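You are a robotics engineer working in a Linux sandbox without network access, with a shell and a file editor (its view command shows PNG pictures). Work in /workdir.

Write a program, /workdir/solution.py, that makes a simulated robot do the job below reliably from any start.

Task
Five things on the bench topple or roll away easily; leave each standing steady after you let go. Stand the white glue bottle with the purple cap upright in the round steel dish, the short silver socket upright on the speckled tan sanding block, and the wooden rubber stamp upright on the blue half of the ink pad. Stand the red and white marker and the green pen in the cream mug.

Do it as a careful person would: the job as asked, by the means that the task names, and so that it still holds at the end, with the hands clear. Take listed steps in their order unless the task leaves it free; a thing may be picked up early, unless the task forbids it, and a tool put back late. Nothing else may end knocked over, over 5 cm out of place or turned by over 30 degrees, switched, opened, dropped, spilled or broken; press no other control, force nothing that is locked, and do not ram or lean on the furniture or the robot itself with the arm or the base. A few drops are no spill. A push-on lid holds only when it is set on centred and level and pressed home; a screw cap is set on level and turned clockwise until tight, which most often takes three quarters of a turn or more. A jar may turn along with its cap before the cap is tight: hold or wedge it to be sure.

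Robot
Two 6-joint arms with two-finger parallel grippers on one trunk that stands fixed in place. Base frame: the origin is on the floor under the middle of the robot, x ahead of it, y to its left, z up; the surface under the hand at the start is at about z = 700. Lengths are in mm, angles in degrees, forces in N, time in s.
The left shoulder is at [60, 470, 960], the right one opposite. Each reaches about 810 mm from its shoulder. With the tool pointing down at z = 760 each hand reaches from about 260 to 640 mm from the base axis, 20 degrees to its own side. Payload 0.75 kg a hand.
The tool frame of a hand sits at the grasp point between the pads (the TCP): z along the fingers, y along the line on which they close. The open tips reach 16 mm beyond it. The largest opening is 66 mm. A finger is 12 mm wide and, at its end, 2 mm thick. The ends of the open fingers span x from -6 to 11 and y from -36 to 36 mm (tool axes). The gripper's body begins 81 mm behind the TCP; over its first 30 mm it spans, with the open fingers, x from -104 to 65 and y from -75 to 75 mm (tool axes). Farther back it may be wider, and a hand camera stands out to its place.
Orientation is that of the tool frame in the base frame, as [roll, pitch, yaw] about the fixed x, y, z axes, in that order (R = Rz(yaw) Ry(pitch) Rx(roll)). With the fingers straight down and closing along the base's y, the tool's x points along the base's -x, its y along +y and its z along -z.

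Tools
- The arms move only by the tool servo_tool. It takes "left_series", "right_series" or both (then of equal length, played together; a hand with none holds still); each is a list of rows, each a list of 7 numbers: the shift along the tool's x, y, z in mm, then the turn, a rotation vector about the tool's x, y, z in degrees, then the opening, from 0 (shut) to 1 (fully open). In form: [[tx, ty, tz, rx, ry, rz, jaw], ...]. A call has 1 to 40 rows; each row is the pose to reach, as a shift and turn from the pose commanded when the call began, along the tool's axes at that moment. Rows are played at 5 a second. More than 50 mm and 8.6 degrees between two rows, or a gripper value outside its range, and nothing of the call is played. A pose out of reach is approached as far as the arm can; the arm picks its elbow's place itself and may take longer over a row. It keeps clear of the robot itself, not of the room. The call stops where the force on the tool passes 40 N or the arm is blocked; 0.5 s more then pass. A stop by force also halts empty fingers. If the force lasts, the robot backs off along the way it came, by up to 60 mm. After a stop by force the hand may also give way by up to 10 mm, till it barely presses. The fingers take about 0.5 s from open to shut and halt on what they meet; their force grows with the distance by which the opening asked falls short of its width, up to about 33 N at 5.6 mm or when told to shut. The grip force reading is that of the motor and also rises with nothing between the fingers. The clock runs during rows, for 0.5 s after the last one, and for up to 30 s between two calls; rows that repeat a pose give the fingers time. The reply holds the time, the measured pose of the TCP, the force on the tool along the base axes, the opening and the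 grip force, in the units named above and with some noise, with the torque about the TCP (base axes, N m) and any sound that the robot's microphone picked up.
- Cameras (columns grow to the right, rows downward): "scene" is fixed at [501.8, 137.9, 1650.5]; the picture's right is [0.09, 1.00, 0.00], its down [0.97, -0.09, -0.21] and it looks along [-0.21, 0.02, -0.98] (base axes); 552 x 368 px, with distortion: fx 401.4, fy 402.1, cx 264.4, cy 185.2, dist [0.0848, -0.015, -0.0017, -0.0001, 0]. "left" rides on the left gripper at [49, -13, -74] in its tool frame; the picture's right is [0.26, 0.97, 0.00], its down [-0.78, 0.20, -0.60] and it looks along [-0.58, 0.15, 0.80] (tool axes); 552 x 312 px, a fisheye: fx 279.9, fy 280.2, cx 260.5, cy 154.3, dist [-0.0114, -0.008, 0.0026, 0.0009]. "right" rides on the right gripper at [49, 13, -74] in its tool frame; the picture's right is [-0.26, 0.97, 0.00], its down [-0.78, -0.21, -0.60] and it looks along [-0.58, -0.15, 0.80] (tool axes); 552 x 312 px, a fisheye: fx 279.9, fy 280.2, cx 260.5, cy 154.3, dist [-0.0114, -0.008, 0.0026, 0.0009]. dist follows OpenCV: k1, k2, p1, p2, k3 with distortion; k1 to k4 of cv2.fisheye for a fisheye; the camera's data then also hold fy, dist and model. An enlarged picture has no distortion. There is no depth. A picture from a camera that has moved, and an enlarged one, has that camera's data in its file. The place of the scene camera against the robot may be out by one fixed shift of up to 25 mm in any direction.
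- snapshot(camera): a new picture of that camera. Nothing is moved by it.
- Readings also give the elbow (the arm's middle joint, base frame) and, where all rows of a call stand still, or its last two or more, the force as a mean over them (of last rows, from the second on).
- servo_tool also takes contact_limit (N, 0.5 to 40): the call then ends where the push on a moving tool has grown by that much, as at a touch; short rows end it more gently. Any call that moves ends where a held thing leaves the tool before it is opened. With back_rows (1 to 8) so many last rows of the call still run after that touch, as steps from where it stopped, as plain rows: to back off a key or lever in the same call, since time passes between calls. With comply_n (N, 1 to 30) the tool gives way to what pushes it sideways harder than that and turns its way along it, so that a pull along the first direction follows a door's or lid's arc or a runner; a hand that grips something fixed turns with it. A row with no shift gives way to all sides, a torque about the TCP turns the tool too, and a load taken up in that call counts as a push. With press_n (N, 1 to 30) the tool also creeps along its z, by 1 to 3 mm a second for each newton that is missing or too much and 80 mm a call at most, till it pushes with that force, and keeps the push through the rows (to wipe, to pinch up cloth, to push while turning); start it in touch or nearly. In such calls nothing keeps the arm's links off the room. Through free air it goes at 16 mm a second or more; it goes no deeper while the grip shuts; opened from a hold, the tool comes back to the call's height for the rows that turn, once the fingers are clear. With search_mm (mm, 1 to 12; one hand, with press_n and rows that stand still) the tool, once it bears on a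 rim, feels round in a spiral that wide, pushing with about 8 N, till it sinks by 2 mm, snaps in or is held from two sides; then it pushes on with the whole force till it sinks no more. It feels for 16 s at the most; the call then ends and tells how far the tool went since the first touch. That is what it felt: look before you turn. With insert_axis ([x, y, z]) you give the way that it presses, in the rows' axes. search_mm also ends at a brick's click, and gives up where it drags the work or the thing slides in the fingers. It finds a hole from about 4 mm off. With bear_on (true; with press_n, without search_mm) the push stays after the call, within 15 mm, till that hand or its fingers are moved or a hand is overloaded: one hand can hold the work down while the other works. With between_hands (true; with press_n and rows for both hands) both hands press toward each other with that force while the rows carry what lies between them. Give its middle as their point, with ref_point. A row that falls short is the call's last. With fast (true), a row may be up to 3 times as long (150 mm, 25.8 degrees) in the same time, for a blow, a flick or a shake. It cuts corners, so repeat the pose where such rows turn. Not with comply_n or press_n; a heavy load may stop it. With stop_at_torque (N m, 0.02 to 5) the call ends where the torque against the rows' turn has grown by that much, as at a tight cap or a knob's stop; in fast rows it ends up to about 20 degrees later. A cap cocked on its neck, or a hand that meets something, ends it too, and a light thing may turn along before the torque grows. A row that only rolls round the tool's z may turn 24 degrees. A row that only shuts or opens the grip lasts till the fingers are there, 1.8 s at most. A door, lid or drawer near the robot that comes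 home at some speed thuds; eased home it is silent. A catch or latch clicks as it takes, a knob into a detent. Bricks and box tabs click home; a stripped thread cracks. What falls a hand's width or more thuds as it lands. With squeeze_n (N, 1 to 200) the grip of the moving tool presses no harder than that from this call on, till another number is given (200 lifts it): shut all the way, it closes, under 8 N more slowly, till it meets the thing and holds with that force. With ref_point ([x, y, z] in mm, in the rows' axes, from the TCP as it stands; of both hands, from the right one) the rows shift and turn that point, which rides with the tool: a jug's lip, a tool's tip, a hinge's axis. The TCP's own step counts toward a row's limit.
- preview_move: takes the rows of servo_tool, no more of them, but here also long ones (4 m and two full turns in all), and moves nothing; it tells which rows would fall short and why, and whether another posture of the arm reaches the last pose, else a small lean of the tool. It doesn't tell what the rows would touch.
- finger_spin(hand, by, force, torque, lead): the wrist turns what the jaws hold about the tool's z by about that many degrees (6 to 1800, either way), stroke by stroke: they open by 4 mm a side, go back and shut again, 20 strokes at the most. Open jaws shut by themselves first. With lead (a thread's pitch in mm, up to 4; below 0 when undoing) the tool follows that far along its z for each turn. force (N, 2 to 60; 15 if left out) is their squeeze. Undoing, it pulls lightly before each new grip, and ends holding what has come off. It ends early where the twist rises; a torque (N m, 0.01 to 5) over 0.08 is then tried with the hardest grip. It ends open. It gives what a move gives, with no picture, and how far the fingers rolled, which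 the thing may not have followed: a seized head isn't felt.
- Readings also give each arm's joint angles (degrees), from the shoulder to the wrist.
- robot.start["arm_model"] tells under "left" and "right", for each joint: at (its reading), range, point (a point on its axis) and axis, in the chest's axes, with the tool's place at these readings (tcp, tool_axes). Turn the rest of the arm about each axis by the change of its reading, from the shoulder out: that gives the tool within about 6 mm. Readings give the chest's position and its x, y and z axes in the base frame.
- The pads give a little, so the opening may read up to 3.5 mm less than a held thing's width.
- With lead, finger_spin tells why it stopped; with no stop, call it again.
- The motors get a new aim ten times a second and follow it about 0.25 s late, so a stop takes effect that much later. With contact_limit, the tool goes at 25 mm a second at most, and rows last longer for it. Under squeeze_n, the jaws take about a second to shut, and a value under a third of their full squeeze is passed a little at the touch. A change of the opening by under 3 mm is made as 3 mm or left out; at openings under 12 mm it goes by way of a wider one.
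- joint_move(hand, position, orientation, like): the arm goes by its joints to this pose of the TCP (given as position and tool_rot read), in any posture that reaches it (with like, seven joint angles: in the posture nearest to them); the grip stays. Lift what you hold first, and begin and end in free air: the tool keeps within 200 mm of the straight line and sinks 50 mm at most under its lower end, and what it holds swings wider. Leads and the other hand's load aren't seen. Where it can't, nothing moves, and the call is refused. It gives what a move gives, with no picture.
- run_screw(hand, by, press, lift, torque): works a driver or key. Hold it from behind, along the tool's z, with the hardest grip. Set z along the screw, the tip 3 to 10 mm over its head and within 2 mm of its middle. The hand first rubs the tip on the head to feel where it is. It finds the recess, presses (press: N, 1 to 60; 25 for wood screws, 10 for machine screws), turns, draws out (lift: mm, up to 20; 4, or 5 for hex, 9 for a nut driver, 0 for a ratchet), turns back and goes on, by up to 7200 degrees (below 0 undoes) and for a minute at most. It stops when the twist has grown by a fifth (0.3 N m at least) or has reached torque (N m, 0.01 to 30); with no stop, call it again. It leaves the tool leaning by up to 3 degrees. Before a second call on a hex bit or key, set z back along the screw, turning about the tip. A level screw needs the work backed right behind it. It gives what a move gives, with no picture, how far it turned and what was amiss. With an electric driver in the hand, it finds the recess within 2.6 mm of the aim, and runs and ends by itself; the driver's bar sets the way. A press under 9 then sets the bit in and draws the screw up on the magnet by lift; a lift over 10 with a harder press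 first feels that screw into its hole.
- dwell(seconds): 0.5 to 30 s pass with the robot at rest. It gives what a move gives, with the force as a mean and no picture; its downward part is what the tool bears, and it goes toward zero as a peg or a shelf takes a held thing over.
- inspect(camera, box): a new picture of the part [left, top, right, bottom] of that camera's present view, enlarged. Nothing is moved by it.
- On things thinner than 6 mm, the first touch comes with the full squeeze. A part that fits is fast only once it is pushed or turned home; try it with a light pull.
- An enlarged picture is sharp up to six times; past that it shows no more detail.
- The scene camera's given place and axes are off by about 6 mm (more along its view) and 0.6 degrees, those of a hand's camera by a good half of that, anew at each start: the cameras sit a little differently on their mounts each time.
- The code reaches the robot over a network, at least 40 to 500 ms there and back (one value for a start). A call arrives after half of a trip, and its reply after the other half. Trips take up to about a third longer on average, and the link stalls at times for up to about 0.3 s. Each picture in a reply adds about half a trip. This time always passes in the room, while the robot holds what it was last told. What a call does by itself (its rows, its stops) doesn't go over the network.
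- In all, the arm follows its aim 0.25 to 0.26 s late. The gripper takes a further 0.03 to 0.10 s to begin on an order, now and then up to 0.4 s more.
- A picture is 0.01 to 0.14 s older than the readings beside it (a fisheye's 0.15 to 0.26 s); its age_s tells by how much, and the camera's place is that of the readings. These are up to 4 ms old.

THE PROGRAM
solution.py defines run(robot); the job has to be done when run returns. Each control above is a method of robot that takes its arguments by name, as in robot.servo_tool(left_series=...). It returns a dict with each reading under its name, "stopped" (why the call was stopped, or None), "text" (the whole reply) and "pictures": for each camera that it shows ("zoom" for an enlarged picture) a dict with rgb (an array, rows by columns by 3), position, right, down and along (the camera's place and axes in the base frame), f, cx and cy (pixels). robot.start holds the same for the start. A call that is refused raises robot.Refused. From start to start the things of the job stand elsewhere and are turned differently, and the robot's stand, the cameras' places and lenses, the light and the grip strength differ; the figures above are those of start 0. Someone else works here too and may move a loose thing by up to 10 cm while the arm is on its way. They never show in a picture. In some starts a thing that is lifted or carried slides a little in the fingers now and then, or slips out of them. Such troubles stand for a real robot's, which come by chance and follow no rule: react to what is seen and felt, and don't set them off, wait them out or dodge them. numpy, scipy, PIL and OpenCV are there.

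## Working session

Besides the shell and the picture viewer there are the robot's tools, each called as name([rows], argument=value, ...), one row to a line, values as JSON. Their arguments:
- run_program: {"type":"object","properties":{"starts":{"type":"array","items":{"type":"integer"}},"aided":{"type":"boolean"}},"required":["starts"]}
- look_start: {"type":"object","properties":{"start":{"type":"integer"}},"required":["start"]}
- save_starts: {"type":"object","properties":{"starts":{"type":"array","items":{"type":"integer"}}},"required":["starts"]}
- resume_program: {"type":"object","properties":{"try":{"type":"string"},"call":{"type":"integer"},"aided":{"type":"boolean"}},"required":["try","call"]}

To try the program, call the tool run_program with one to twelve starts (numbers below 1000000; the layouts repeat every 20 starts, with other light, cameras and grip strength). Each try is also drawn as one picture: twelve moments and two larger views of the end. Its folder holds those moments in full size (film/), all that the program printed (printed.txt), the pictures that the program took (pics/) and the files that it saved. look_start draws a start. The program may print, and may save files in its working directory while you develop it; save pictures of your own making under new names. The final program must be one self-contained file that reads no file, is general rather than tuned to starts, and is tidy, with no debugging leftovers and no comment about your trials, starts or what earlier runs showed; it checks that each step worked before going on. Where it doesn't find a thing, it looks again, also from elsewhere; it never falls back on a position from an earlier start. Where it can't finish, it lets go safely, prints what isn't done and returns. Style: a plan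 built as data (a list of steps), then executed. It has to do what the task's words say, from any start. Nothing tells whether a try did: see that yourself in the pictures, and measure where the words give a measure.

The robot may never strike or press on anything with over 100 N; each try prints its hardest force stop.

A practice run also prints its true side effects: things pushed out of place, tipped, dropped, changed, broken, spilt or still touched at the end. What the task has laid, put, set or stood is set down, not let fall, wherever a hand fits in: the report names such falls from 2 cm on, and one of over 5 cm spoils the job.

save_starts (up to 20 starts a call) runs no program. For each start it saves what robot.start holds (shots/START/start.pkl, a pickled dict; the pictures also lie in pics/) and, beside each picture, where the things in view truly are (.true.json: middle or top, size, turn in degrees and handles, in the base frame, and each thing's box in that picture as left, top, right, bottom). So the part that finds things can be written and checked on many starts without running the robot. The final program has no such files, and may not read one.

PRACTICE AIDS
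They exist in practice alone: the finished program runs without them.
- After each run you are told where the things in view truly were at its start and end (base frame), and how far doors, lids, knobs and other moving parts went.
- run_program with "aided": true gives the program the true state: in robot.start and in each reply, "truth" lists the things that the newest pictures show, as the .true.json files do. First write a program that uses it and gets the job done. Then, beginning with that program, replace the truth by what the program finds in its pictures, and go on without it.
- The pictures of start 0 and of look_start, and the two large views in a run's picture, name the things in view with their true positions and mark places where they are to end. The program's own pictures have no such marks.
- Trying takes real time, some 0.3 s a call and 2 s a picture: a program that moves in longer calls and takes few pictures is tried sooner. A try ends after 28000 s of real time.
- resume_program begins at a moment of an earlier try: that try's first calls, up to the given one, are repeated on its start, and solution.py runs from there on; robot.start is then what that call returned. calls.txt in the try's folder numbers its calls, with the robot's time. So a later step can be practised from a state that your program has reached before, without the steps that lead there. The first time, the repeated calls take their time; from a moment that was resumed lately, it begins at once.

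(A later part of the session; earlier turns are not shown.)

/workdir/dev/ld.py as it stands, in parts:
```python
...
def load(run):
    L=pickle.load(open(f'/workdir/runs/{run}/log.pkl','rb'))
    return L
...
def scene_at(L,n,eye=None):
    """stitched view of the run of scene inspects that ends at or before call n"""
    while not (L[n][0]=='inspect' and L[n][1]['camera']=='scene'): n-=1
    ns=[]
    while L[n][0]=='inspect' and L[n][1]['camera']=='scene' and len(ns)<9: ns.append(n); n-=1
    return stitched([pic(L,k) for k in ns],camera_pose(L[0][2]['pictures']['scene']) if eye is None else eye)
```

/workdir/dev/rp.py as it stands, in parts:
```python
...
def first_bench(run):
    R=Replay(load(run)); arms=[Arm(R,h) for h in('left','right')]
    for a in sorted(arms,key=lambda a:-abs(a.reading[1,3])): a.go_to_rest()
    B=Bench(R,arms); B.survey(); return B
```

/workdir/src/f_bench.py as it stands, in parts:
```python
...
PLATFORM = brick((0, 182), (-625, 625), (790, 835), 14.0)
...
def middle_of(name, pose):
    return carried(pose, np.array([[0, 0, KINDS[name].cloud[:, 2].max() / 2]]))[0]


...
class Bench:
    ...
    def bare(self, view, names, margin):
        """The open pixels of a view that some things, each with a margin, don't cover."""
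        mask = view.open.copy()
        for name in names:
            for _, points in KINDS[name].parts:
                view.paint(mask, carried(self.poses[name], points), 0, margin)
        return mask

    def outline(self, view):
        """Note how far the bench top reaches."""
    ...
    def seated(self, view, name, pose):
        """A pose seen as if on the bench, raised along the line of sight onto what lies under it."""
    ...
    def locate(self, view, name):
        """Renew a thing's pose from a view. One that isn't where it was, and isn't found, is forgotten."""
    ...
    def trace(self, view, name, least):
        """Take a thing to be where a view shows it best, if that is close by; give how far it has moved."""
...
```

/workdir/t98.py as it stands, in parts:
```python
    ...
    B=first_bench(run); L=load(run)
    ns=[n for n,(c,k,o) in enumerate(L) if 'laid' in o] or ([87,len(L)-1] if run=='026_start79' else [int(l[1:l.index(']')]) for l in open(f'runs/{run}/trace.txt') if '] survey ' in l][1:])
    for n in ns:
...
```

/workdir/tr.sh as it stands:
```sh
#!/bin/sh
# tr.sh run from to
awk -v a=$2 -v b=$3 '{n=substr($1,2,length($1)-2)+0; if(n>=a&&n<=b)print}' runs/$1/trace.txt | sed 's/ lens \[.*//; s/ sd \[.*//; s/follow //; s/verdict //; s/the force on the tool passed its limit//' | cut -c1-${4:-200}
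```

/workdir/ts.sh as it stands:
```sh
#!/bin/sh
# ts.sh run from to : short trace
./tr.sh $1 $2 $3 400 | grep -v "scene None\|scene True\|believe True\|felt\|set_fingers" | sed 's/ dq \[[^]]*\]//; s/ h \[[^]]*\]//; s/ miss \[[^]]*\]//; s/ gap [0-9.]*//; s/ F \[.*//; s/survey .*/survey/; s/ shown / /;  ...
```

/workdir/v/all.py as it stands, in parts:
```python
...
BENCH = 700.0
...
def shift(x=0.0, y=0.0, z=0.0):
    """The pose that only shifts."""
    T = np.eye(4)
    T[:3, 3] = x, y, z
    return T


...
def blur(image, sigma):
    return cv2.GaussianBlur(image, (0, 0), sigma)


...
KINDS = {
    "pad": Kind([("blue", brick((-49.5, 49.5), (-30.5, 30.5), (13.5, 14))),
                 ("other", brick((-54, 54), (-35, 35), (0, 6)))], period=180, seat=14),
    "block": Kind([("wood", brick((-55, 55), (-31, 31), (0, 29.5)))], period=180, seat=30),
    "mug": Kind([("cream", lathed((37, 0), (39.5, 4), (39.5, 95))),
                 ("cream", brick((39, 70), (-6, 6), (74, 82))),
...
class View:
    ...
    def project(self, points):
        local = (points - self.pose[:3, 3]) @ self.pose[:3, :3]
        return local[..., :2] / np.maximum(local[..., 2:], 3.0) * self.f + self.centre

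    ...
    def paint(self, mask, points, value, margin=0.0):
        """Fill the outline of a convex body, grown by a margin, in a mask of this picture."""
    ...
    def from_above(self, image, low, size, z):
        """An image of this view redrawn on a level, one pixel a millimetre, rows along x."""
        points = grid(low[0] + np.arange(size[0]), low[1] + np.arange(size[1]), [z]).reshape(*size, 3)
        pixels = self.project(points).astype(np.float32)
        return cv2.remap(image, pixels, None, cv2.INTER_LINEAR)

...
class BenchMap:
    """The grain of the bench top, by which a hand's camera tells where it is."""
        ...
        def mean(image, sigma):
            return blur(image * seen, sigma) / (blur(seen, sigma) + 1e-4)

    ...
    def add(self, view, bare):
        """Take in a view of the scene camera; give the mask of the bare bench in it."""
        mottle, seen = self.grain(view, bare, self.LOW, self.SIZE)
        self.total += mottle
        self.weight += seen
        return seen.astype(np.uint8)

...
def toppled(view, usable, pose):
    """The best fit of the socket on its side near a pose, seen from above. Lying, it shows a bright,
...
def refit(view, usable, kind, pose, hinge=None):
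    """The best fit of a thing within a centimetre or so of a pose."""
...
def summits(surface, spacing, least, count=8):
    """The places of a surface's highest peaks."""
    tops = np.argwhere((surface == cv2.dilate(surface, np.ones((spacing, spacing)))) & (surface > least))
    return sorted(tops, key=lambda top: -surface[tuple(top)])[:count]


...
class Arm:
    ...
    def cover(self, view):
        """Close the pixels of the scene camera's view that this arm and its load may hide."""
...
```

```bash
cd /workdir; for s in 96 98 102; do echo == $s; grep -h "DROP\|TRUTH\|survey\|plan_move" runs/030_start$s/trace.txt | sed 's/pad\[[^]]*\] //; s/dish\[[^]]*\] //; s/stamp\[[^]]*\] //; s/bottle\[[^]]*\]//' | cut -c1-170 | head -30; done
```

```text
== 96
[10] survey block[593 148 715] mug[464 168 748]  marker[286 57 709] socket[393 133 714]
[10] plan_move socket->block left cost 2.4 tilt 24>24 q [-53 41 102 43 29 -90] [-31 55 64 2 37 -4]
[29] DROP socket [564 135 830]
[32] TRUTH mug [488 170 747] -> [519 226 747] tilt 0
[42] survey block[594 148 715] mug[496 223 748]  marker[286 57 709] socket[534 145 714] pen[274 318 705]
[42] plan_move socket->block left cost 5.8 tilt 34>34 q [-45 60 64 43 54 -99] [-36 55 68 28 27 -42]
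[59] survey block[594 148 715] mug[496 223 748]  marker[286 57 709] pen[274 317 705] socket[534 145 714]
[59] plan_move socket->block left cost 5.8 tilt 34>34 q [-45 60 64 43 54 -99] [-36 55 68 28 27 -42]
[78] TRUTH 19 mm socket [533 149 714] -> [529 140 714] tilt 180
[92] survey block[594 148 715] mug[496 223 748]  marker[286 57 709] pen[274 318 705] socket[527 135 714]
[92] plan_move socket->block left cost 7.3 tilt 14>14 q [-40 62 55 17 60 -77] [-31 62 47 6 58 -19]
[109] TRUTH 19 mm socket [529 140 714] -> [511 133 714] tilt 180
[109] TRUTH mug [519 226 747] -> [516 231 747] tilt 0
[124] survey block[594 148 715] mug[493 229 748]  marker[286 57 709] pen[274 317 705] socket[512 129 714]
[124] plan_move socket->None left cost 7.6 tilt 4>4 q [-38 64 49 5 67 -99] [-48 49 81 0 46 13]
[145] survey block[594 148 715] mug[493 229 748]  marker[286 57 709] pen[274 318 705] socket[512 129 714]
[145] plan_move socket->None left cost 7.4 tilt 4>4 q [-37 61 55 2 60 -7] [-48 49 81 0 46 13]
[200] survey block[594 148 715] mug[493 229 748]  marker[286 57 709] pen[274 317 705] socket[392 95 714]
[200] plan_move socket->block left cost 3.1 tilt 24>24 q [-41 44 95 -36 31 80] [-33 59 56 12 43 -25]
[216] TRUTH 19 mm socket [392 100 717] -> [400 102 714] tilt 180
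[257] survey block[595 148 715] mug[493 229 748]  marker[286 57 709] pen[274 318 705] socket[601 146 744]
== 98
[10] survey block[550 -106 715] mug[379 -98 748]  marker[245 -210 709] pen[268 -79 705] socket[372 -173 714]
[10] plan_move socket->block right cost 1.2 tilt 24>24 q [33 38 108 44 34 -109] [38 53 69 -5 35 11]
[28] DROP socket [456 -141 811]
[29] TRUTH marker pen [245 -203 709] -> [239 -195 708] tilt 54
[40] survey block[550 -106 715] mug[378 -98 748]  marker[239 -203 709] pen[268 -79 705] socket[255 -244 712]
[40] plan_move EXC Setback('no arm has a clear way to do it')
[48] survey block[550 -106 715] mug[379 -98 748]  marker[239 -203 709] pen[268 -79 705] socket[255 -244 712]
[48] plan_move EXC Setback('no arm has a clear way to do it')
[56] survey block[550 -106 715] mug[377 -98 748]  marker[239 -203 709] pen[268 -79 705] socket[255 -244 712]
[56] plan_move EXC Setback('no arm has a clear way to do it')
[64] survey block[550 -106 715] mug[379 -98 748]  marker[239 -203 709] pen[268 -79 705] socket[255 -244 712]
[64] plan_move EXC Setback('no arm has a clear way to do it')
[72] survey block[550 -106 715] mug[378 -98 748]  marker[239 -203 709] pen[268 -79 705] socket[255 -244 712]
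[72] plan_move EXC Setback('no arm has a clear way to do it')
[80] survey block[550 -106 715] mug[379 -98 748]  marker[239 -203 709] pen[268 -79 705] socket[255 -244 712]
[80] plan_move EXC Setback('no arm has a clear way to do it')
[88] survey block[550 -106 715] mug[377 -98 748]  marker[239 -203 709] pen[268 -79 705] socket[255 -244 712]
[88] plan_move EXC Setback('no arm has a clear way to do it')
[96] survey block[550 -106 715] mug[379 -98 748]  marker[239 -203 709] pen[268 -79 705] socket[255 -244 712]
[96] plan_move EXC Setback('no arm has a clear way to do it')
[104] survey block[550 -106 715] mug[378 -98 748]  marker[239 -203 709] pen[268 -79 705] socket[255 -244 712]
== 102
[8] survey block[543 101 715] mug[414 120 748]  marker[273 130 709] pen[271 310 705] socket[315 33 714]
[8] plan_move socket->block left cost 1.6 tilt 14>14 q [-61 44 92 8 31 -22] [-38 58 55 2 53 -9]
[26] DROP socket [542 94 849]
[39] survey block[543 101 715] mug[414 120 748]  marker[273 130 709] pen[271 310 705]
[86] survey block[543 101 715] mug[414 120 748]  marker[273 130 709] pen[271 310 705]
[132] survey block[543 101 715] mug[414 120 748]  marker[273 130 709] pen[271 310 705]
[178] survey block[543 101 715] mug[414 120 748]  marker[273 130 709] pen[271 310 705]
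```

```bash
cd /workdir && for s in 95 97 99 100 101; do echo == $s; grep -h "DROP\|TRUTH\|plan_move" runs/030_start$s/trace.txt | cut -c1-170 | head -10; done; cat dev/rp.py; cat t39.py
```

```text
== 95
[10] plan_move socket->block right cost 0.9 tilt 24>24 q [45 34 120 -52 30 121] [36 51 73 6 33 -12]
[28] DROP socket [407 -236 793]
[41] plan_move socket->block right cost 0.9 tilt 24>24 q [48 36 114 -48 33 118] [37 53 68 4 34 -11]
== 97
[10] plan_move socket->block right cost 2.0 tilt 4>4 q [32 54 69 2 60 -149] [28 56 59 0 61 -4]
[28] DROP socket [550 -201 786]
== 99
[8] plan_move socket->block right cost 1.8 tilt 34>34 q [61 49 88 -49 46 113] [44 58 62 -10 27 16]
[26] DROP socket [550 -14 842]
== 100
[10] plan_move socket->block left cost 2.4 tilt 14>14 q [-45 36 110 23 26 -65] [-30 62 47 0 57 -0]
[28] DROP socket [590 168 854]
[43] plan_move socket->block left cost 5.4 tilt 14>14 q [-32 57 58 3 51 -4] [-30 61 49 3 56 -2]
== 101
[9] plan_move socket->block left cost 2.5 tilt 24>24 q [-51 46 90 31 28 -62] [-26 60 54 -18 47 44]
[28] DROP socket [604 136 813]
exec(open('/workdir/dev/ld.py').read())
class Replay:
    """answers the calls from a log, in order"""
    class Refused(Exception): pass
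    def __init__(s,L): s.L=L; s.n=0; s.start=L[0][2]
    def __getattr__(s,name):
        def g(**k):
            s.n+=1; c,kk,o=s.L[s.n]; assert c==name,(s.n,c,name)
            return {**o,'pictures':{cam:pic(s.L,s.n,cam) for cam in o.get('pictures',{})}}
        return g
def first_bench(run):
    R=Replay(load(run)); arms=[Arm(R,h) for h in('left','right')]
    for a in sorted(arms,key=lambda a:-abs(a.reading[1,3])): a.go_to_rest()
    B=Bench(R,arms); B.survey(); return B
exec(open('dev/ld.py').read())
L=load(sys.argv[1]); name=sys.argv[2]; ims=[]
for n in map(int,sys.argv[3:]):
    p=pic(L,n); st=L[n][2].get('state')
    if st:
        v=view_of(p,st['pose']@st['lens']); pose=st['poses'].get(name)
    im=p['rgb'][:,:,::-1].copy()
    if st and pose is not None: draw(v,im,KINDS[name],pose)
    ims.append(cv2.resize(im,(630,420)))
    T=truth(L[n][2].get('truth',[])); print(n,T.get(name))
while len(ims)%2: ims.append(ims[0]*0)
cv2.imwrite('v/m.png',np.vstack([np.hstack(ims[i:i+2]) for i in range(0,len(ims),2)]))
```

```bash
cd /workdir && cat > t99.py <<'E'
exec(open('dev/rp.py').read())
K=KINDS['socket']; ims=[]
for run,n,at in (('030_start102',39,(569,26,711)),('030_start96',42,(533,149,714)),('030_start96',257,(599,149,744)),('030_start98',40,(255,-238,711)),('030_start100',43,(599,166,744)),('030_start95',89,(552,-101,744))):
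    B=first_bench(run); L=load(run)
    v=scene_at(L,n,B.eye); v.paint(v.open,PLATFORM-(20,0,0),0)
    for a in B.arms: a.last_seen=1; a.cover(v)
    B.outline(v)
    for name in KINDS: B.locate(v,name)
    usable=B.bare(v,B.poses.keys()-{'socket','block','pad'},3.0)
    now, before = (np.log(blur(each.rgb.astype(np.float32), 1.2) + 20) for each in (v, B.first_view))
    change = blur(v.from_above(np.abs(now - before).max(2) * usable, BenchMap.LOW, BenchMap.SIZE, BENCH + 12)*B.top,4.)
    out=[]
    for i,top in enumerate(summits(change,25,0.1,60)):
        t=toppled(v,usable,B.seated(v,'socket',shift(*BenchMap.LOW+top,BENCH)@K.lying[0]))
        m=middle_of('socket',t.pose)
        if np.linalg.norm((m-at)[:2])<30: out.append((i,round(float(change[tuple(top)]),2),round(float(t.score),2),m.round().astype(int).tolist()))
    print(run,n,out,'ring',refit(v,usable,K,shift(at[0]-6,at[1],at[2]-14)).score)
    low=np.array(at[:2])-45-(6,0)
    im=v.from_above(v.rgb,low,(90,90),at[2]); u=v.from_above(usable,low,(90,90),at[2])
    p=v.project(np.array([at],float))[0].astype(int)
    c=v.rgb[p[1]-70:p[1]+70,p[0]-70:p[0]+70]; u=usable[p[1]-70:p[1]+70,p[0]-70:p[0]+70]
    c=cv2.resize(c,(420,420),interpolation=cv2.INTER_CUBIC)[:,:,::-1].copy(); u=cv2.resize(u,(420,420),interpolation=cv2.INTER_NEAREST)
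    cv2.drawContours(c,cv2.findContours(u,cv2.RETR_LIST,cv2.CHAIN_APPROX_NONE)[0],-1,(0,0,255),1); ims.append(c)
cv2.imwrite('v/m.png',np.vstack([np.hstack(ims[:3]),np.hstack(ims[3:])]))
E
timeout 500 python3 t99.py; ./ts.sh 030_start100 26 100 | cut -c1-2500
```

```text
030_start102 39 [(0, 0.38, 0.59, [563, 25, 712])] ring 0.48334858
030_start96 42 [(1, 0.61, 0.73, [523, 144, 712])] ring 0.9379297
030_start96 257 [(5, 0.35, 0.85, [592, 149, 742])] ring 0.91904056
030_start98 40 [(0, 0.44, 0.77, [256, -241, 712]), (3, 0.31, 0.87, [255, -244, 712])] ring 0.51832014
030_start100 43 [(0, 0.52, 0.0, [581, 172, 742])] ring -0.097880244
030_start95 89 [(1, 0.4, 0.0, [541, -102, 742])] ring 0.92282176
[28] l p28 at [390 190 889];[28] DROP socket [590 168 854];[30] EXC Setback('the socket slipped out of the fingers');[34] l p40 at [41 293 1082];[43] spot socket 0.71 1.00 [577 169 744] z1.00;[43] survey;[43] plan_move socket->block left cost 5.4 tilt 14>14 q [-32 57 58 3 51 -4] [-30 61 49 3 56 -2];[46] l p40 at [562 179 843];[47] socket hand True 0.90 1.00 d [-0.2 0.1 0.0];[48] l p12 at [567 170 805];[49] l p12 at [567 175 804];[50] socket hand True 0.92 1.00 d [-0.1 0.0 0.0];[52] l p12 at [572 171 774];[53] socket hand True 0.94 0.68 d [-0.4 -0.1 0.0];[54] l p12 at [577 168 753];[55] l p12 at [580 166 760];[56] l p12 at [578 169 752];[57] l p12 at [577 168 752];[58] socket hand None 0.63 0.34 d [0.0 0.0 0.0];[59] spot socket 0.11 0.64 [615 18 728] z1.00;[59] spot socket 0.34 1.00 [615 155 744] z1.00;[62] l p12 touch at [575 170 763];[65] l p28 at [577 168 825];[67] l p28 at [599 173 789];[68] block hand True 0.87 0.79 d [0.3 -1.3 0.0];[70] l p12 at [597 175 777];[71] block hand True 0.86 0.73 d [0.3 -0.3 0.0];[82] touch_down -0.1 after [-0.7 1.5 0.0];[85] l p12 touch at [576 180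 835];[89] l p40 at [40 291 1082];[98] survey;
```

View /workdir/v/m.png

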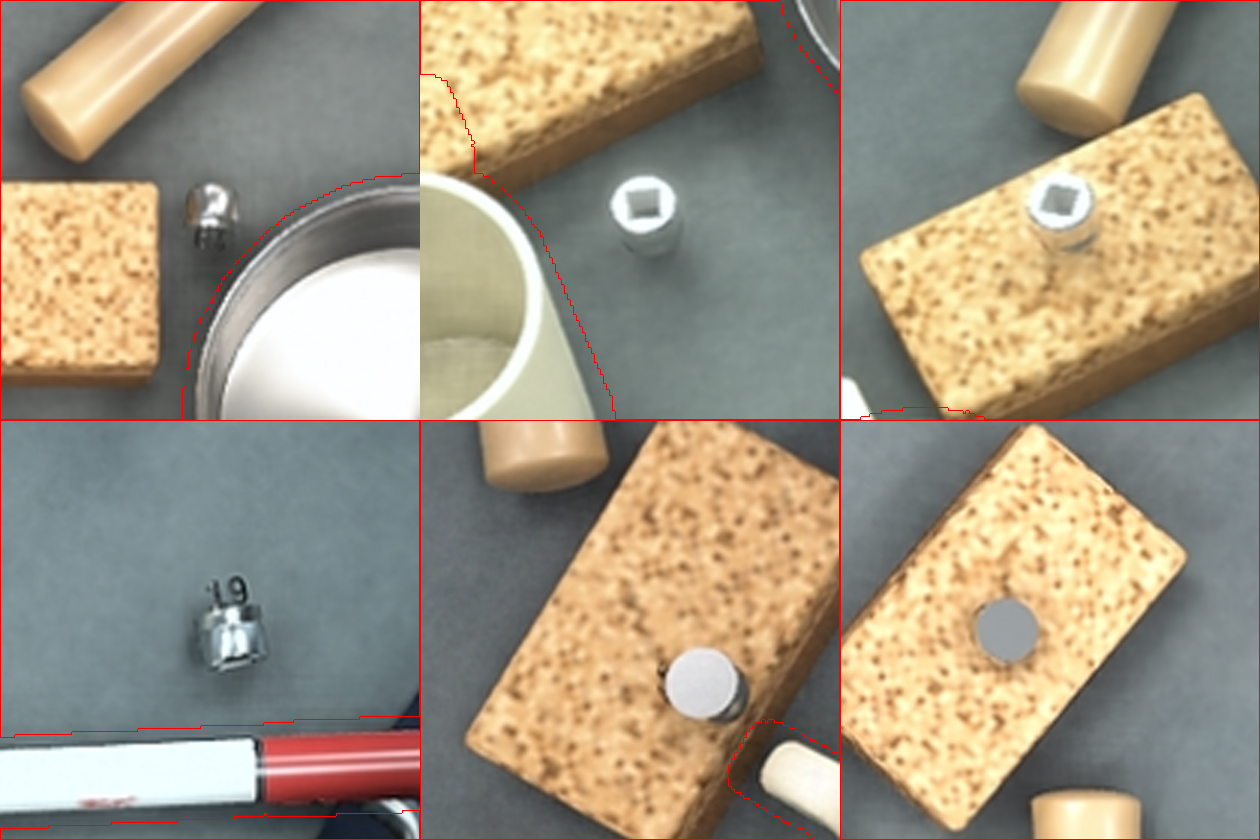

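```bash
cd /workdir && for d in runs/0[012]*; do [ -f $d/trace.txt ] || continue; grep -A2 "STOPPED.*left the tool" $d/trace.txt | tr '\n' ' ' | sed 's/STOPPED stopped in row//g; s/: the held thing left the tool; the commanded pose is now the measured one//g; s/follow EXC Setback//g; s/ out of the fingers//g' | sed "s|^|${d#runs/} |" | cut -c1-260 | grep . ; done; ls runs | wc -l; grep -l "slipped" runs/0[012]*/printed.txt | wc -l
```

```text
006_start0 [446]  7 (left hand) [446] set_fingers EXC Setback('stopped in row 7 (left hand)') [447] set_fingers 35.6 -> 35.7 -- [474]  8 (left hand) [474] set_fingers EXC Setback('stopped in row 8 (left hand)') [475] set_fingers 35.6 -> 35.7 -- [504]  7 (left 
009_start10 [192]  6 (right hand) [192] felt [-0.1 3.4 -1.0] z 762.2 [192] ('the marker slipped') 
012_start16 [26]  33 (right hand) [26] felt [-0.1 0.7 -1.1] z 822.1 [26] ('stopped in row 33 (right hand): the held thing left the tool') 
020_start46 [59]  7 (right hand) [59] felt [-0.1 3.8 2.6] z 892.2 [59] ('the bottle slipped') 
020_start47 [188]  5 (right hand) [188] felt [0.2 -0.4 0.6] z 808.0 [188] ('the marker slipped') 
021_start56 [28]  6 (left hand) [28] felt [-0.9 0.1 -0.4] z 899.5 [28] ('the bottle slipped') -- [276]  12 (left hand) [276] felt [0.1 -0.5 -0.6] z 792.8 [276] ('the pen slipped') 
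021_start57 [249]  5 (right hand) [249] felt [-0.1 3.7 -1.3] z 730.5 [249] ('the pen slipped') 
021_start64 [239]  11 (left hand) [239] felt [0.2 0.0 -0.4] z 791.9 [239] ('the pen slipped') 
026_start75 [252]  6 (right hand) [252] felt [-0.1 0.1 1.5] z 828.5 [252] ('the pen slipped') 
026_start79 [75]  6 (right hand) [75] felt [-0.0 4.7 -0.9] z 769.5 [75] ('the socket slipped') 
119
17
```

```bash
cd /workdir && cat > t100.py <<'E'
exec(open('dev/rp.py').read())
import pickle
K=KINDS['socket']
def rough(v,p):
    g=blur(np.log(v.from_above(v.rgb,p[:2]-10,(21,21),p[2])+np.float32(10)),0.6).mean(2)
    r=np.hypot(*np.mgrid[-10:11,-10:11])
    return [round(float(g[r<k].std()),3) for k in (5.5,6.5,7.5)]
run=sys.argv[1]
B=first_bench(run); L=load(run)
ns=[n for n,(c,k,o) in enumerate(L) if 'laid' in o] or [int(l[1:l.index(']')]) for l in open(f'runs/{run}/trace.txt') if '] survey ' in l]
views=[]
for n in ns[:8]:
    v=scene_at(L,n,B.eye); v.paint(v.open,PLATFORM-(20,0,0),0)
    for a in B.arms: a.last_seen=1; a.cover(v)
    B.outline(v)
    for name in KINDS: B.locate(v,name)
    usable=B.bare(v,B.poses.keys()-{'socket','block','pad'},3.0)
    now, before = (np.log(blur(each.rgb.astype(np.float32), 1.2) + 20) for each in (v, B.first_view))
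    change = blur(v.from_above(np.abs(now - before).max(2) * usable, BenchMap.LOW, BenchMap.SIZE, BENCH + 12)*B.top,4.)
    out=[]
    for i,top in enumerate(summits(change,25,0.14,40)):
        t=toppled(v,usable,B.seated(v,'socket',shift(*BenchMap.LOW+top,BENCH)@K.lying[0]))
        if t.score>0.4: out.append((round(float(change[tuple(top)]),2),round(float(t.score),2),middle_of('socket',t.pose).round().astype(int).tolist()))
    p=B.poses.get('socket'); s=None
    if p is not None and p[2,2]>0.9:
        f=refit(v,usable,K,p); s=(round(float(f.score),2),round(float(f.shown),2),rough(v,middle_of('socket',f.pose)),middle_of('socket',f.pose).round().astype(int).tolist())
    lay=L[n][2].get('laid')
    print(repr((run,n,s,out,None if lay is None else middle_of('socket',lay).round().tolist())),flush=True)
E
nproc; ls -d runs/02[1267]_* runs/030_* | while read d; do [ -f $d/log.pkl ] && echo ${d#runs/}; done > v/runs.txt; wc -l v/runs.txt; time (timeout 560 xargs -a v/runs.txt -P $(nproc) -n1 env OMP_NUM_THREADS=1 OPENBLAS_NUM_THREADS=1 python3 t100.py > v/sock.txt 2> v/sock.err); wc -l v/sock.txt; tail -3 v/sock.err
```

```text
2
39 v/runs.txt
137 v/sock.txt
    change = blur(v.from_above(np.abs(now - before).max(2) * usable, BenchMap.LOW, BenchMap.SIZE, BENCH + 12)*B.top,4.)
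                                      ~~~~^~~~~~~~
ValueError: operands could not be broadcast together with shapes (1037,1534,3) (1036,1529,3) 
real	9m20.008s
user	17m4.242s
sys	0m14.527s
```

```bash
cd /workdir && grep -c Error v/sock.err; grep Error v/sock.err | sort | uniq -c; cut -d, -f1 v/sock.txt | sort | uniq -c | tr '\n' ' '; grep -n "def scene_at" -A14 dev/ld.py; grep -n "def stitched" -A22 src/c1_view.py; grep -n "def from_above" -A14 src/c1_view.py
```

```text
1
      1 ValueError: operands could not be broadcast together with shapes (1037,1534,3) (1036,1529,3) 
      7 ('021_start55'       8 ('021_start56'       8 ('021_start57'       6 ('021_start58'       6 ('021_start59'       7 ('021_start60'       7 ('021_start61'       6 ('021_start62'       6 ('021_start63'       1 ('021_start64'       7 ('022_start65'       6 ('022_start66'       6 ('022_start67'       6 ('022_start68'       7 ('022_start69'       6 ('022_start70'       6 ('022_start71'       6 ('022_start72'       7 ('022_start73'       8 ('022_start74'       6 ('026_start75'       4 ('026_start76' 40:def scene_at(L,n,eye=None):
41-    """stitched view of the run of scene inspects that ends at or before call n"""
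42-    while not (L[n][0]=='inspect' and L[n][1]['camera']=='scene'): n-=1
43-    ns=[]
44-    while L[n][0]=='inspect' and L[n][1]['camera']=='scene' and len(ns)<9: ns.append(n); n-=1
45-    return stitched([pic(L,k) for k in ns],camera_pose(L[0][2]['pictures']['scene']) if eye is None else eye)
104:def stitched(pictures, pose):
105-    """One view out of enlarged pictures that one camera took from one place."""
106-    f = np.median([picture["f"] for picture in pictures])
107-    corners = np.vstack([(np.array([(0, 0), p["rgb"].shape[1::-1]]) - (p["cx"], p["cy"])) * f / p["f"]
108-                         for p in pictures])
109-    centre, size = -corners.min(0), np.ptp(corners, axis=0).astype(int)
110-    total = np.zeros((size[1], size[0], 4), np.float32)
111-    for p in pictures:
112-        scale = f / p["f"]
113-        warp = np.c_[scale * np.eye(2), centre - scale * np.array([p["cx"], p["cy"]])]
114-        weight = np.outer(*(np.minimum(np.hanning(n + 2)[1:-1], 0.2) for n in p["rgb"].shape[:2]))[..., None]
115-        tile = np.dstack([p["rgb"] * weight, weight]).astype(np.float32)
116-        total += cv2.warpAffine(tile, warp, tuple(size))
117-    rgb = total[..., :3] / np.maximum(total[..., 3:], 1e-12)
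118-    return View(rgb.round().clip(0, 255).astype(np.uint8), pose, f, centre)
119-
120-
121-class BenchMap:
122-    """The grain of the bench top, by which a hand's camera tells where it is."""
123-
124-    LOW, SIZE = np.array([120, -750]), np.array([800, 1500])
125-
126-    def __init__(self):
70:    def from_above(self, image, low, size, z):
71-        """An image of this view redrawn on a level, one pixel a millimetre, rows along x."""
72-        points = grid(low[0] + np.arange(size[0]), low[1] + np.arange(size[1]), [z]).reshape(*size, 3)
73-        pixels = self.project(points).astype(np.float32)
74-        return cv2.remap(image, pixels, None, cv2.INTER_LINEAR)
75-
76-    def shade(self, colour):
77-        """How well each pixel matches a colour, from 0 to 1."""
78-        if not self.shades:
79-            soft = blur(self.rgb.astype(np.float32), 0.8)
80-            bench_tint, bench_grey = bench_tone(self.rgb[self.open > 0][::7])
81-            red, blue = np.moveaxis(tint_of(soft) - bench_tint, 2, 0)
82-            glare = ramp(soft.max(2), 205, 255)
83-            hue, saturation = np.degrees(np.arctan2(blue, red)), np.hypot(red, blue) * (1 + glare)
84-            for name, (middle, tolerance, faint, full) in COLOURS.items():
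```

```bash
cd /workdir && python3 - <<'E'
import numpy as np
R=[eval(l) for l in open('v/sock.txt')]
up=[(r[2][0],r[2][1],*r[2][2],r[0],r[1]) for r in R if r[2] and r[4] is None]
A=np.array([u[:5] for u in up]); print(len(A),np.percentile(A,[0,5,50,95,100],axis=0).round(3))
for u in sorted(up,key=lambda u:-u[3])[:14]: print(u)
for u in sorted(up)[:8]: print(u)
print('cands')
C=[(c[0],c[1],c[2],r[0],r[1],r[4]) for r in R for c in r[3]]
for c in sorted(C,key=lambda c:-c[1]*min(1,(c[0]-0.1)/0.25))[:45]: print(round(c[1]*min(1,(c[0]-0.1)/0.25),2),c)
E
```

```text
137 [[0.74  1.    0.001 0.001 0.001]
 [0.86  1.    0.002 0.002 0.002]
 [0.91  1.    0.008 0.01  0.012]
 [0.94  1.    0.024 0.041 0.06 ]
 [0.96  1.    0.027 0.05  0.065]]
(0.88, 1.0, 0.027, 0.05, 0.065, '021_start56', 195)
(0.89, 1.0, 0.026, 0.049, 0.065, '021_start56', 252)
(0.88, 1.0, 0.026, 0.049, 0.064, '021_start56', 288)
(0.89, 1.0, 0.026, 0.049, 0.064, '021_start56', 349)
(0.88, 1.0, 0.025, 0.048, 0.064, '021_start56', 146)
(0.92, 1.0, 0.024, 0.041, 0.06, '022_start74', 211)
(0.92, 1.0, 0.024, 0.041, 0.06, '022_start74', 271)
(0.92, 1.0, 0.024, 0.041, 0.061, '022_start74', 285)
(0.92, 1.0, 0.024, 0.04, 0.06, '022_start74', 106)
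(0.92, 1.0, 0.024, 0.04, 0.059, '022_start74', 155)
(0.92, 1.0, 0.023, 0.039, 0.058, '022_start74', 278)
(0.85, 1.0, 0.025, 0.028, 0.03, '021_start64', 9)
(0.94, 1.0, 0.004, 0.019, 0.024, '022_start68', 162)
(0.94, 1.0, 0.004, 0.019, 0.024, '022_start68', 219)
(0.74, 1.0, 0.002, 0.001, 0.001, '021_start62', 60)
(0.74, 1.0, 0.002, 0.002, 0.002, '021_start62', 9)
(0.84, 1.0, 0.01, 0.011, 0.021, '021_start56', 10)
(0.85, 1.0, 0.009, 0.011, 0.019, '021_start56', 41)
(0.85, 1.0, 0.009, 0.011, 0.021, '021_start56', 98)
(0.85, 1.0, 0.025, 0.028, 0.03, '021_start64', 9)
(0.86, 1.0, 0.005, 0.005, 0.005, '022_start66', 10)
(0.86, 1.0, 0.005, 0.006, 0.006, '022_start66', 61)
cands
0.66 (0.39, 0.66, [506, 91, 726], '021_start57', 231, None)
0.65 (0.39, 0.65, [506, 91, 726], '021_start57', 152, None)
0.65 (0.38, 0.65, [506, 91, 726], '021_start57', 172, None)
0.65 (0.38, 0.65, [506, 91, 726], '021_start57', 262, None)
0.65 (0.39, 0.65, [506, 91, 726], '021_start57', 320, None)
0.38 (0.33, 0.41, [490, 164, 726], '022_start67', 267, None)
0.37 (0.29, 0.49, [352, 147, 712], '021_start63', 218, None)
0.32 (0.25, 0.54, [428, 380, 712], '022_start73', 218, None)
0.31 (0.24, 0.55, [428, 377, 712], '022_start73', 272, None)
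0.3 (0.24, 0.54, [428, 380, 712], '022_start73', 160, None)
0.19 (0.18, 0.58, [577, -94, 742], '022_start69', 300, None)
0.13 (0.15, 0.66, [697, -118, 712], '022_start68', 67, None)
0.13 (0.15, 0.64, [698, -118, 712], '022_start68', 118, None)
0.13 (0.15, 0.64, [698, -118, 712], '022_start68', 276, None)
0.13 (0.15, 0.63, [698, -118, 712], '022_start68', 162, None)
0.11 (0.15, 0.57, [701, -119, 712], '022_start68', 219, None)
0.09 (0.15, 0.44, [537, -88, 712], '022_start68', 67, None)
0.09 (0.15, 0.44, [523, -147, 712], '022_start68', 118, None)
0.09 (0.15, 0.44, [537, -88, 712], '022_start68', 219, None)
0.08 (0.15, 0.41, [536, -89, 712], '022_start68', 162, None)
0.08 (0.14, 0.49, [682, -117, 712], '022_start68', 67, None)
0.08 (0.14, 0.47, [575, -107, 712], '022_start68', 67, None)
```

```bash
cd /workdir && (echo 030_start96; ls -d runs/027_* | sed 's|runs/||'; echo 026_start79; echo 030_start98; echo 030_start102) > v/runs2.txt; time (timeout 500 xargs -a v/runs2.txt -P 2 -n1 env OMP_NUM_THREADS=1 OPENBLAS_NUM_THREADS=1 python3 t100.py > v/sock2.txt 2> v/sock.err); sort v/sock2.txt | cut -c1-260; tail -2 v/sock.err
```

```text
('026_start79', 131, None, [(0.31, 0.92, [348, -135, 712])], None)
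('026_start79', 180, None, [(0.3, 0.9, [362, -140, 712])], None)
('026_start79', 236, None, [(0.29, 0.72, [354, -125, 712])], None)
('026_start79', 295, None, [(0.29, 0.72, [354, -125, 712])], None)
('026_start79', 310, None, [(0.29, 0.72, [354, -125, 712])], None)
('026_start79', 58, (0.84, 1.0, [0.005, 0.006, 0.011], [402, -94, 714]), [], None)
('026_start79', 87, None, [(0.31, 0.92, [362, -140, 712])], None)
('026_start79', 9, (0.84, 1.0, [0.006, 0.006, 0.011], [402, -94, 714]), [], None)
('027_start0', 110, None, [(0.26, 0.79, [397, 91, 712])], [390.0, 90.0, 712.0])
('027_start0', 157, None, [(0.32, 0.79, [390, 88, 712])], [390.0, 89.0, 712.0])
('027_start0', 206, None, [(0.44, 1.19, [616, 144, 742])], [614.0, 148.0, 742.0])
('027_start0', 62, None, [(0.31, 0.71, [351, 270, 712])], [356.0, 271.0, 712.0])
('030_start102', 132, None, [(0.38, 0.59, [563, 25, 712])], None)
('030_start102', 178, None, [(0.38, 0.59, [563, 25, 712])], None)
('030_start102', 39, None, [(0.38, 0.59, [563, 25, 712])], None)
('030_start102', 8, (0.93, 1.0, [0.01, 0.012, 0.013], [315, 33, 714]), [], None)
('030_start102', 86, None, [(0.38, 0.59, [563, 25, 712])], None)
('030_start96', 10, (0.89, 1.0, [0.02, 0.039, 0.064], [393, 133, 714]), [], None)
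('030_start96', 124, (0.92, 1.0, [0.135, 0.152, 0.156], [512, 129, 714]), [(0.62, 0.55, [500, 130, 712])], None)
('030_start96', 145, (0.92, 1.0, [0.135, 0.152, 0.156], [512, 129, 714]), [(0.62, 0.55, [500, 130, 712])], None)
('030_start96', 200, (0.81, 1.0, [0.351, 0.397, 0.405], [392, 95, 714]), [(0.32, 0.84, [386, 92, 712])], None)
('030_start96', 257, (0.92, 1.0, [0.139, 0.176, 0.183], [601, 146, 744]), [(0.35, 0.85, [592, 149, 742]), (0.16, 0.49, [626, 125, 741])], None)
('030_start96', 42, (0.94, 1.0, [0.169, 0.199, 0.204], [534, 145, 714]), [(0.61, 0.73, [523, 144, 712])], None)
('030_start96', 59, (0.94, 1.0, [0.17, 0.2, 0.204], [534, 145, 714]), [(0.61, 0.72, [523, 144, 712])], None)
('030_start96', 92, (0.94, 1.0, [0.19, 0.226, 0.234], [527, 135, 714]), [(0.6, 0.69, [516, 136, 712])], None)
('030_start98', 10, (0.82, 1.0, [0.003, 0.004, 0.004], [372, -173, 714]), [], None)
('030_start98', 40, None, [(0.44, 0.77, [256, -241, 712]), (0.31, 0.87, [255, -244, 712])], None)
                                      ~~~~^~~~~~~~
ValueError: operands could not be broadcast together with shapes (1037,1527,3) (1036,1526,3) 
real	1m24.508s
user	2m37.791s
sys	0m3.251s
```

```bash
cd /workdir && cat > t101.py <<'E'
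exec(open('dev/rp.py').read())
import re,glob
def stats(v,p):
    g=blur(np.log(v.from_above(v.rgb,p[:2]-10,(21,21),p[2])+np.float32(10)),0.6).mean(2)
    r=np.hypot(*np.mgrid[-10:11,-10:11]); s=np.hypot(*np.gradient(g))
    return np.array([np.median(s[6:15,6:15]),np.median(s[r<7]),np.median(g[(r>6)&(r<8.5)])-np.median(g[r<3.5])]).round(3)
K=KINDS['socket']
for d in sorted(glob.glob('runs/02[0126]_*')+glob.glob('runs/030_*'))[int(sys.argv[1])::2]:
    run=d[5:]
    try: L=load(run)
    except Exception: continue
    eye=L[0][2].get('eye'); seen=set()
    if eye is None: continue
    for l in open(d+'/trace.txt'):
        m=re.match(r'\[(\d+)\] survey .*socket\[([^]]*)\]',l)
        if not m: continue
        p=np.array(m[2].split(),float)
        if tuple(p//6) in seen or p[2] in (712,742): continue
        seen.add(tuple(p//6)); v=scene_at(L,int(m[1]),eye); f=refit(v,v.open,K,shift(*p-(0,0,14)))
        print(run,m[1],round(float(f.score),2),*stats(v,middle_of('socket',f.pose)),p,flush=True)
E
time (for k in 0 1; do OMP_NUM_THREADS=1 timeout 400 python3 t101.py $k > v/s$k.txt 2>&1 & done; wait); cat v/s0.txt v/s1.txt | wc -l; cat v/s0.txt v/s1.txt | sort -k4 -n -r | head -14; echo; cat v/s0.txt v/s1.txt | sort -k6 -g | sed -n '1,3p;$p';  cat v/s0.txt v/s1.txt | sort -k6 -g -r | head -12; cat v/s0.txt v/s1.txt | sort -k3 -n | head -4
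```

```text
100
030_start96 200 0.81 0.178 0.176 0.793 [392.  95. 714.]
030_start96 92 0.94 0.118 0.118 0.471 [527. 135. 714.]
030_start96 42 0.94 0.106 0.102 0.402 [534. 145. 714.]
030_start96 257 0.92 0.087 0.092 0.43 [601. 146. 744.]
030_start96 124 0.92 0.081 0.083 0.254 [512. 129. 714.]
021_start64 9 0.85 0.009 0.008 -0.012 [328. 151. 714.]
030_start96 10 0.89 0.007 0.008 -0.045 [393. 133. 714.]
030_start100 43 0.89 0.007 0.006 -0.008 [577. 169. 744.]
026_start80 10 0.82 0.007 0.007 0.012 [393. 184. 714.]
030_start100 10 0.88 0.006 0.006 0.001 [385. 193. 714.]
026_start84 8 0.93 0.006 0.006 -0.003 [321. 141. 714.]
026_start83 108 0.93 0.006 0.007 -0.012 [ 566. -114.  744.]
026_start82 10 0.85 0.006 0.005 -0.006 [324.  24. 714.]
026_start81 115 0.91 0.006 0.006 0.006 [594. 168. 744.]

030_start96 10 0.89 0.007 0.008 -0.045 [393. 133. 714.]
020_start52 10 0.95 0.003 0.003 -0.022 [ 432. -251.  714.]
030_start95 41 0.93 0.003 0.004 -0.02 [ 373. -243.  714.]
030_start96 200 0.81 0.178 0.176 0.793 [392.  95. 714.]
030_start96 200 0.81 0.178 0.176 0.793 [392.  95. 714.]
030_start96 92 0.94 0.118 0.118 0.471 [527. 135. 714.]
030_start96 257 0.92 0.087 0.092 0.43 [601. 146. 744.]
030_start96 42 0.94 0.106 0.102 0.402 [534. 145. 714.]
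030_start96 124 0.92 0.081 0.083 0.254 [512. 129. 714.]
026_start80 10 0.82 0.007 0.007 0.012 [393. 184. 714.]
026_start81 115 0.91 0.006 0.006 0.006 [594. 168. 744.]
030_start99 38 0.94 0.004 0.004 0.005 [532. -28. 744.]
021_start59 9 0.91 0.006 0.006 0.003 [402. -93. 714.]
030_start98 10 0.82 0.002 0.002 0.002 [ 372. -173.  714.]
020_start45 10 0.9 0.003 0.003 0.002 [380.  98. 714.]
030_start100 10 0.88 0.006 0.006 0.001 [385. 193. 714.]
020_start51 112 0.74 0.002 0.002 -0.004 [ 565. -148.  744.]
021_start62 9 0.74 0.001 0.001 -0.001 [298.  32. 714.]
030_start96 200 0.81 0.178 0.176 0.793 [392.  95. 714.]
026_start80 10 0.82 0.007 0.007 0.012 [393. 184. 714.]
real	0m11.965s
user	0m19.932s
sys	0m1.957s
```

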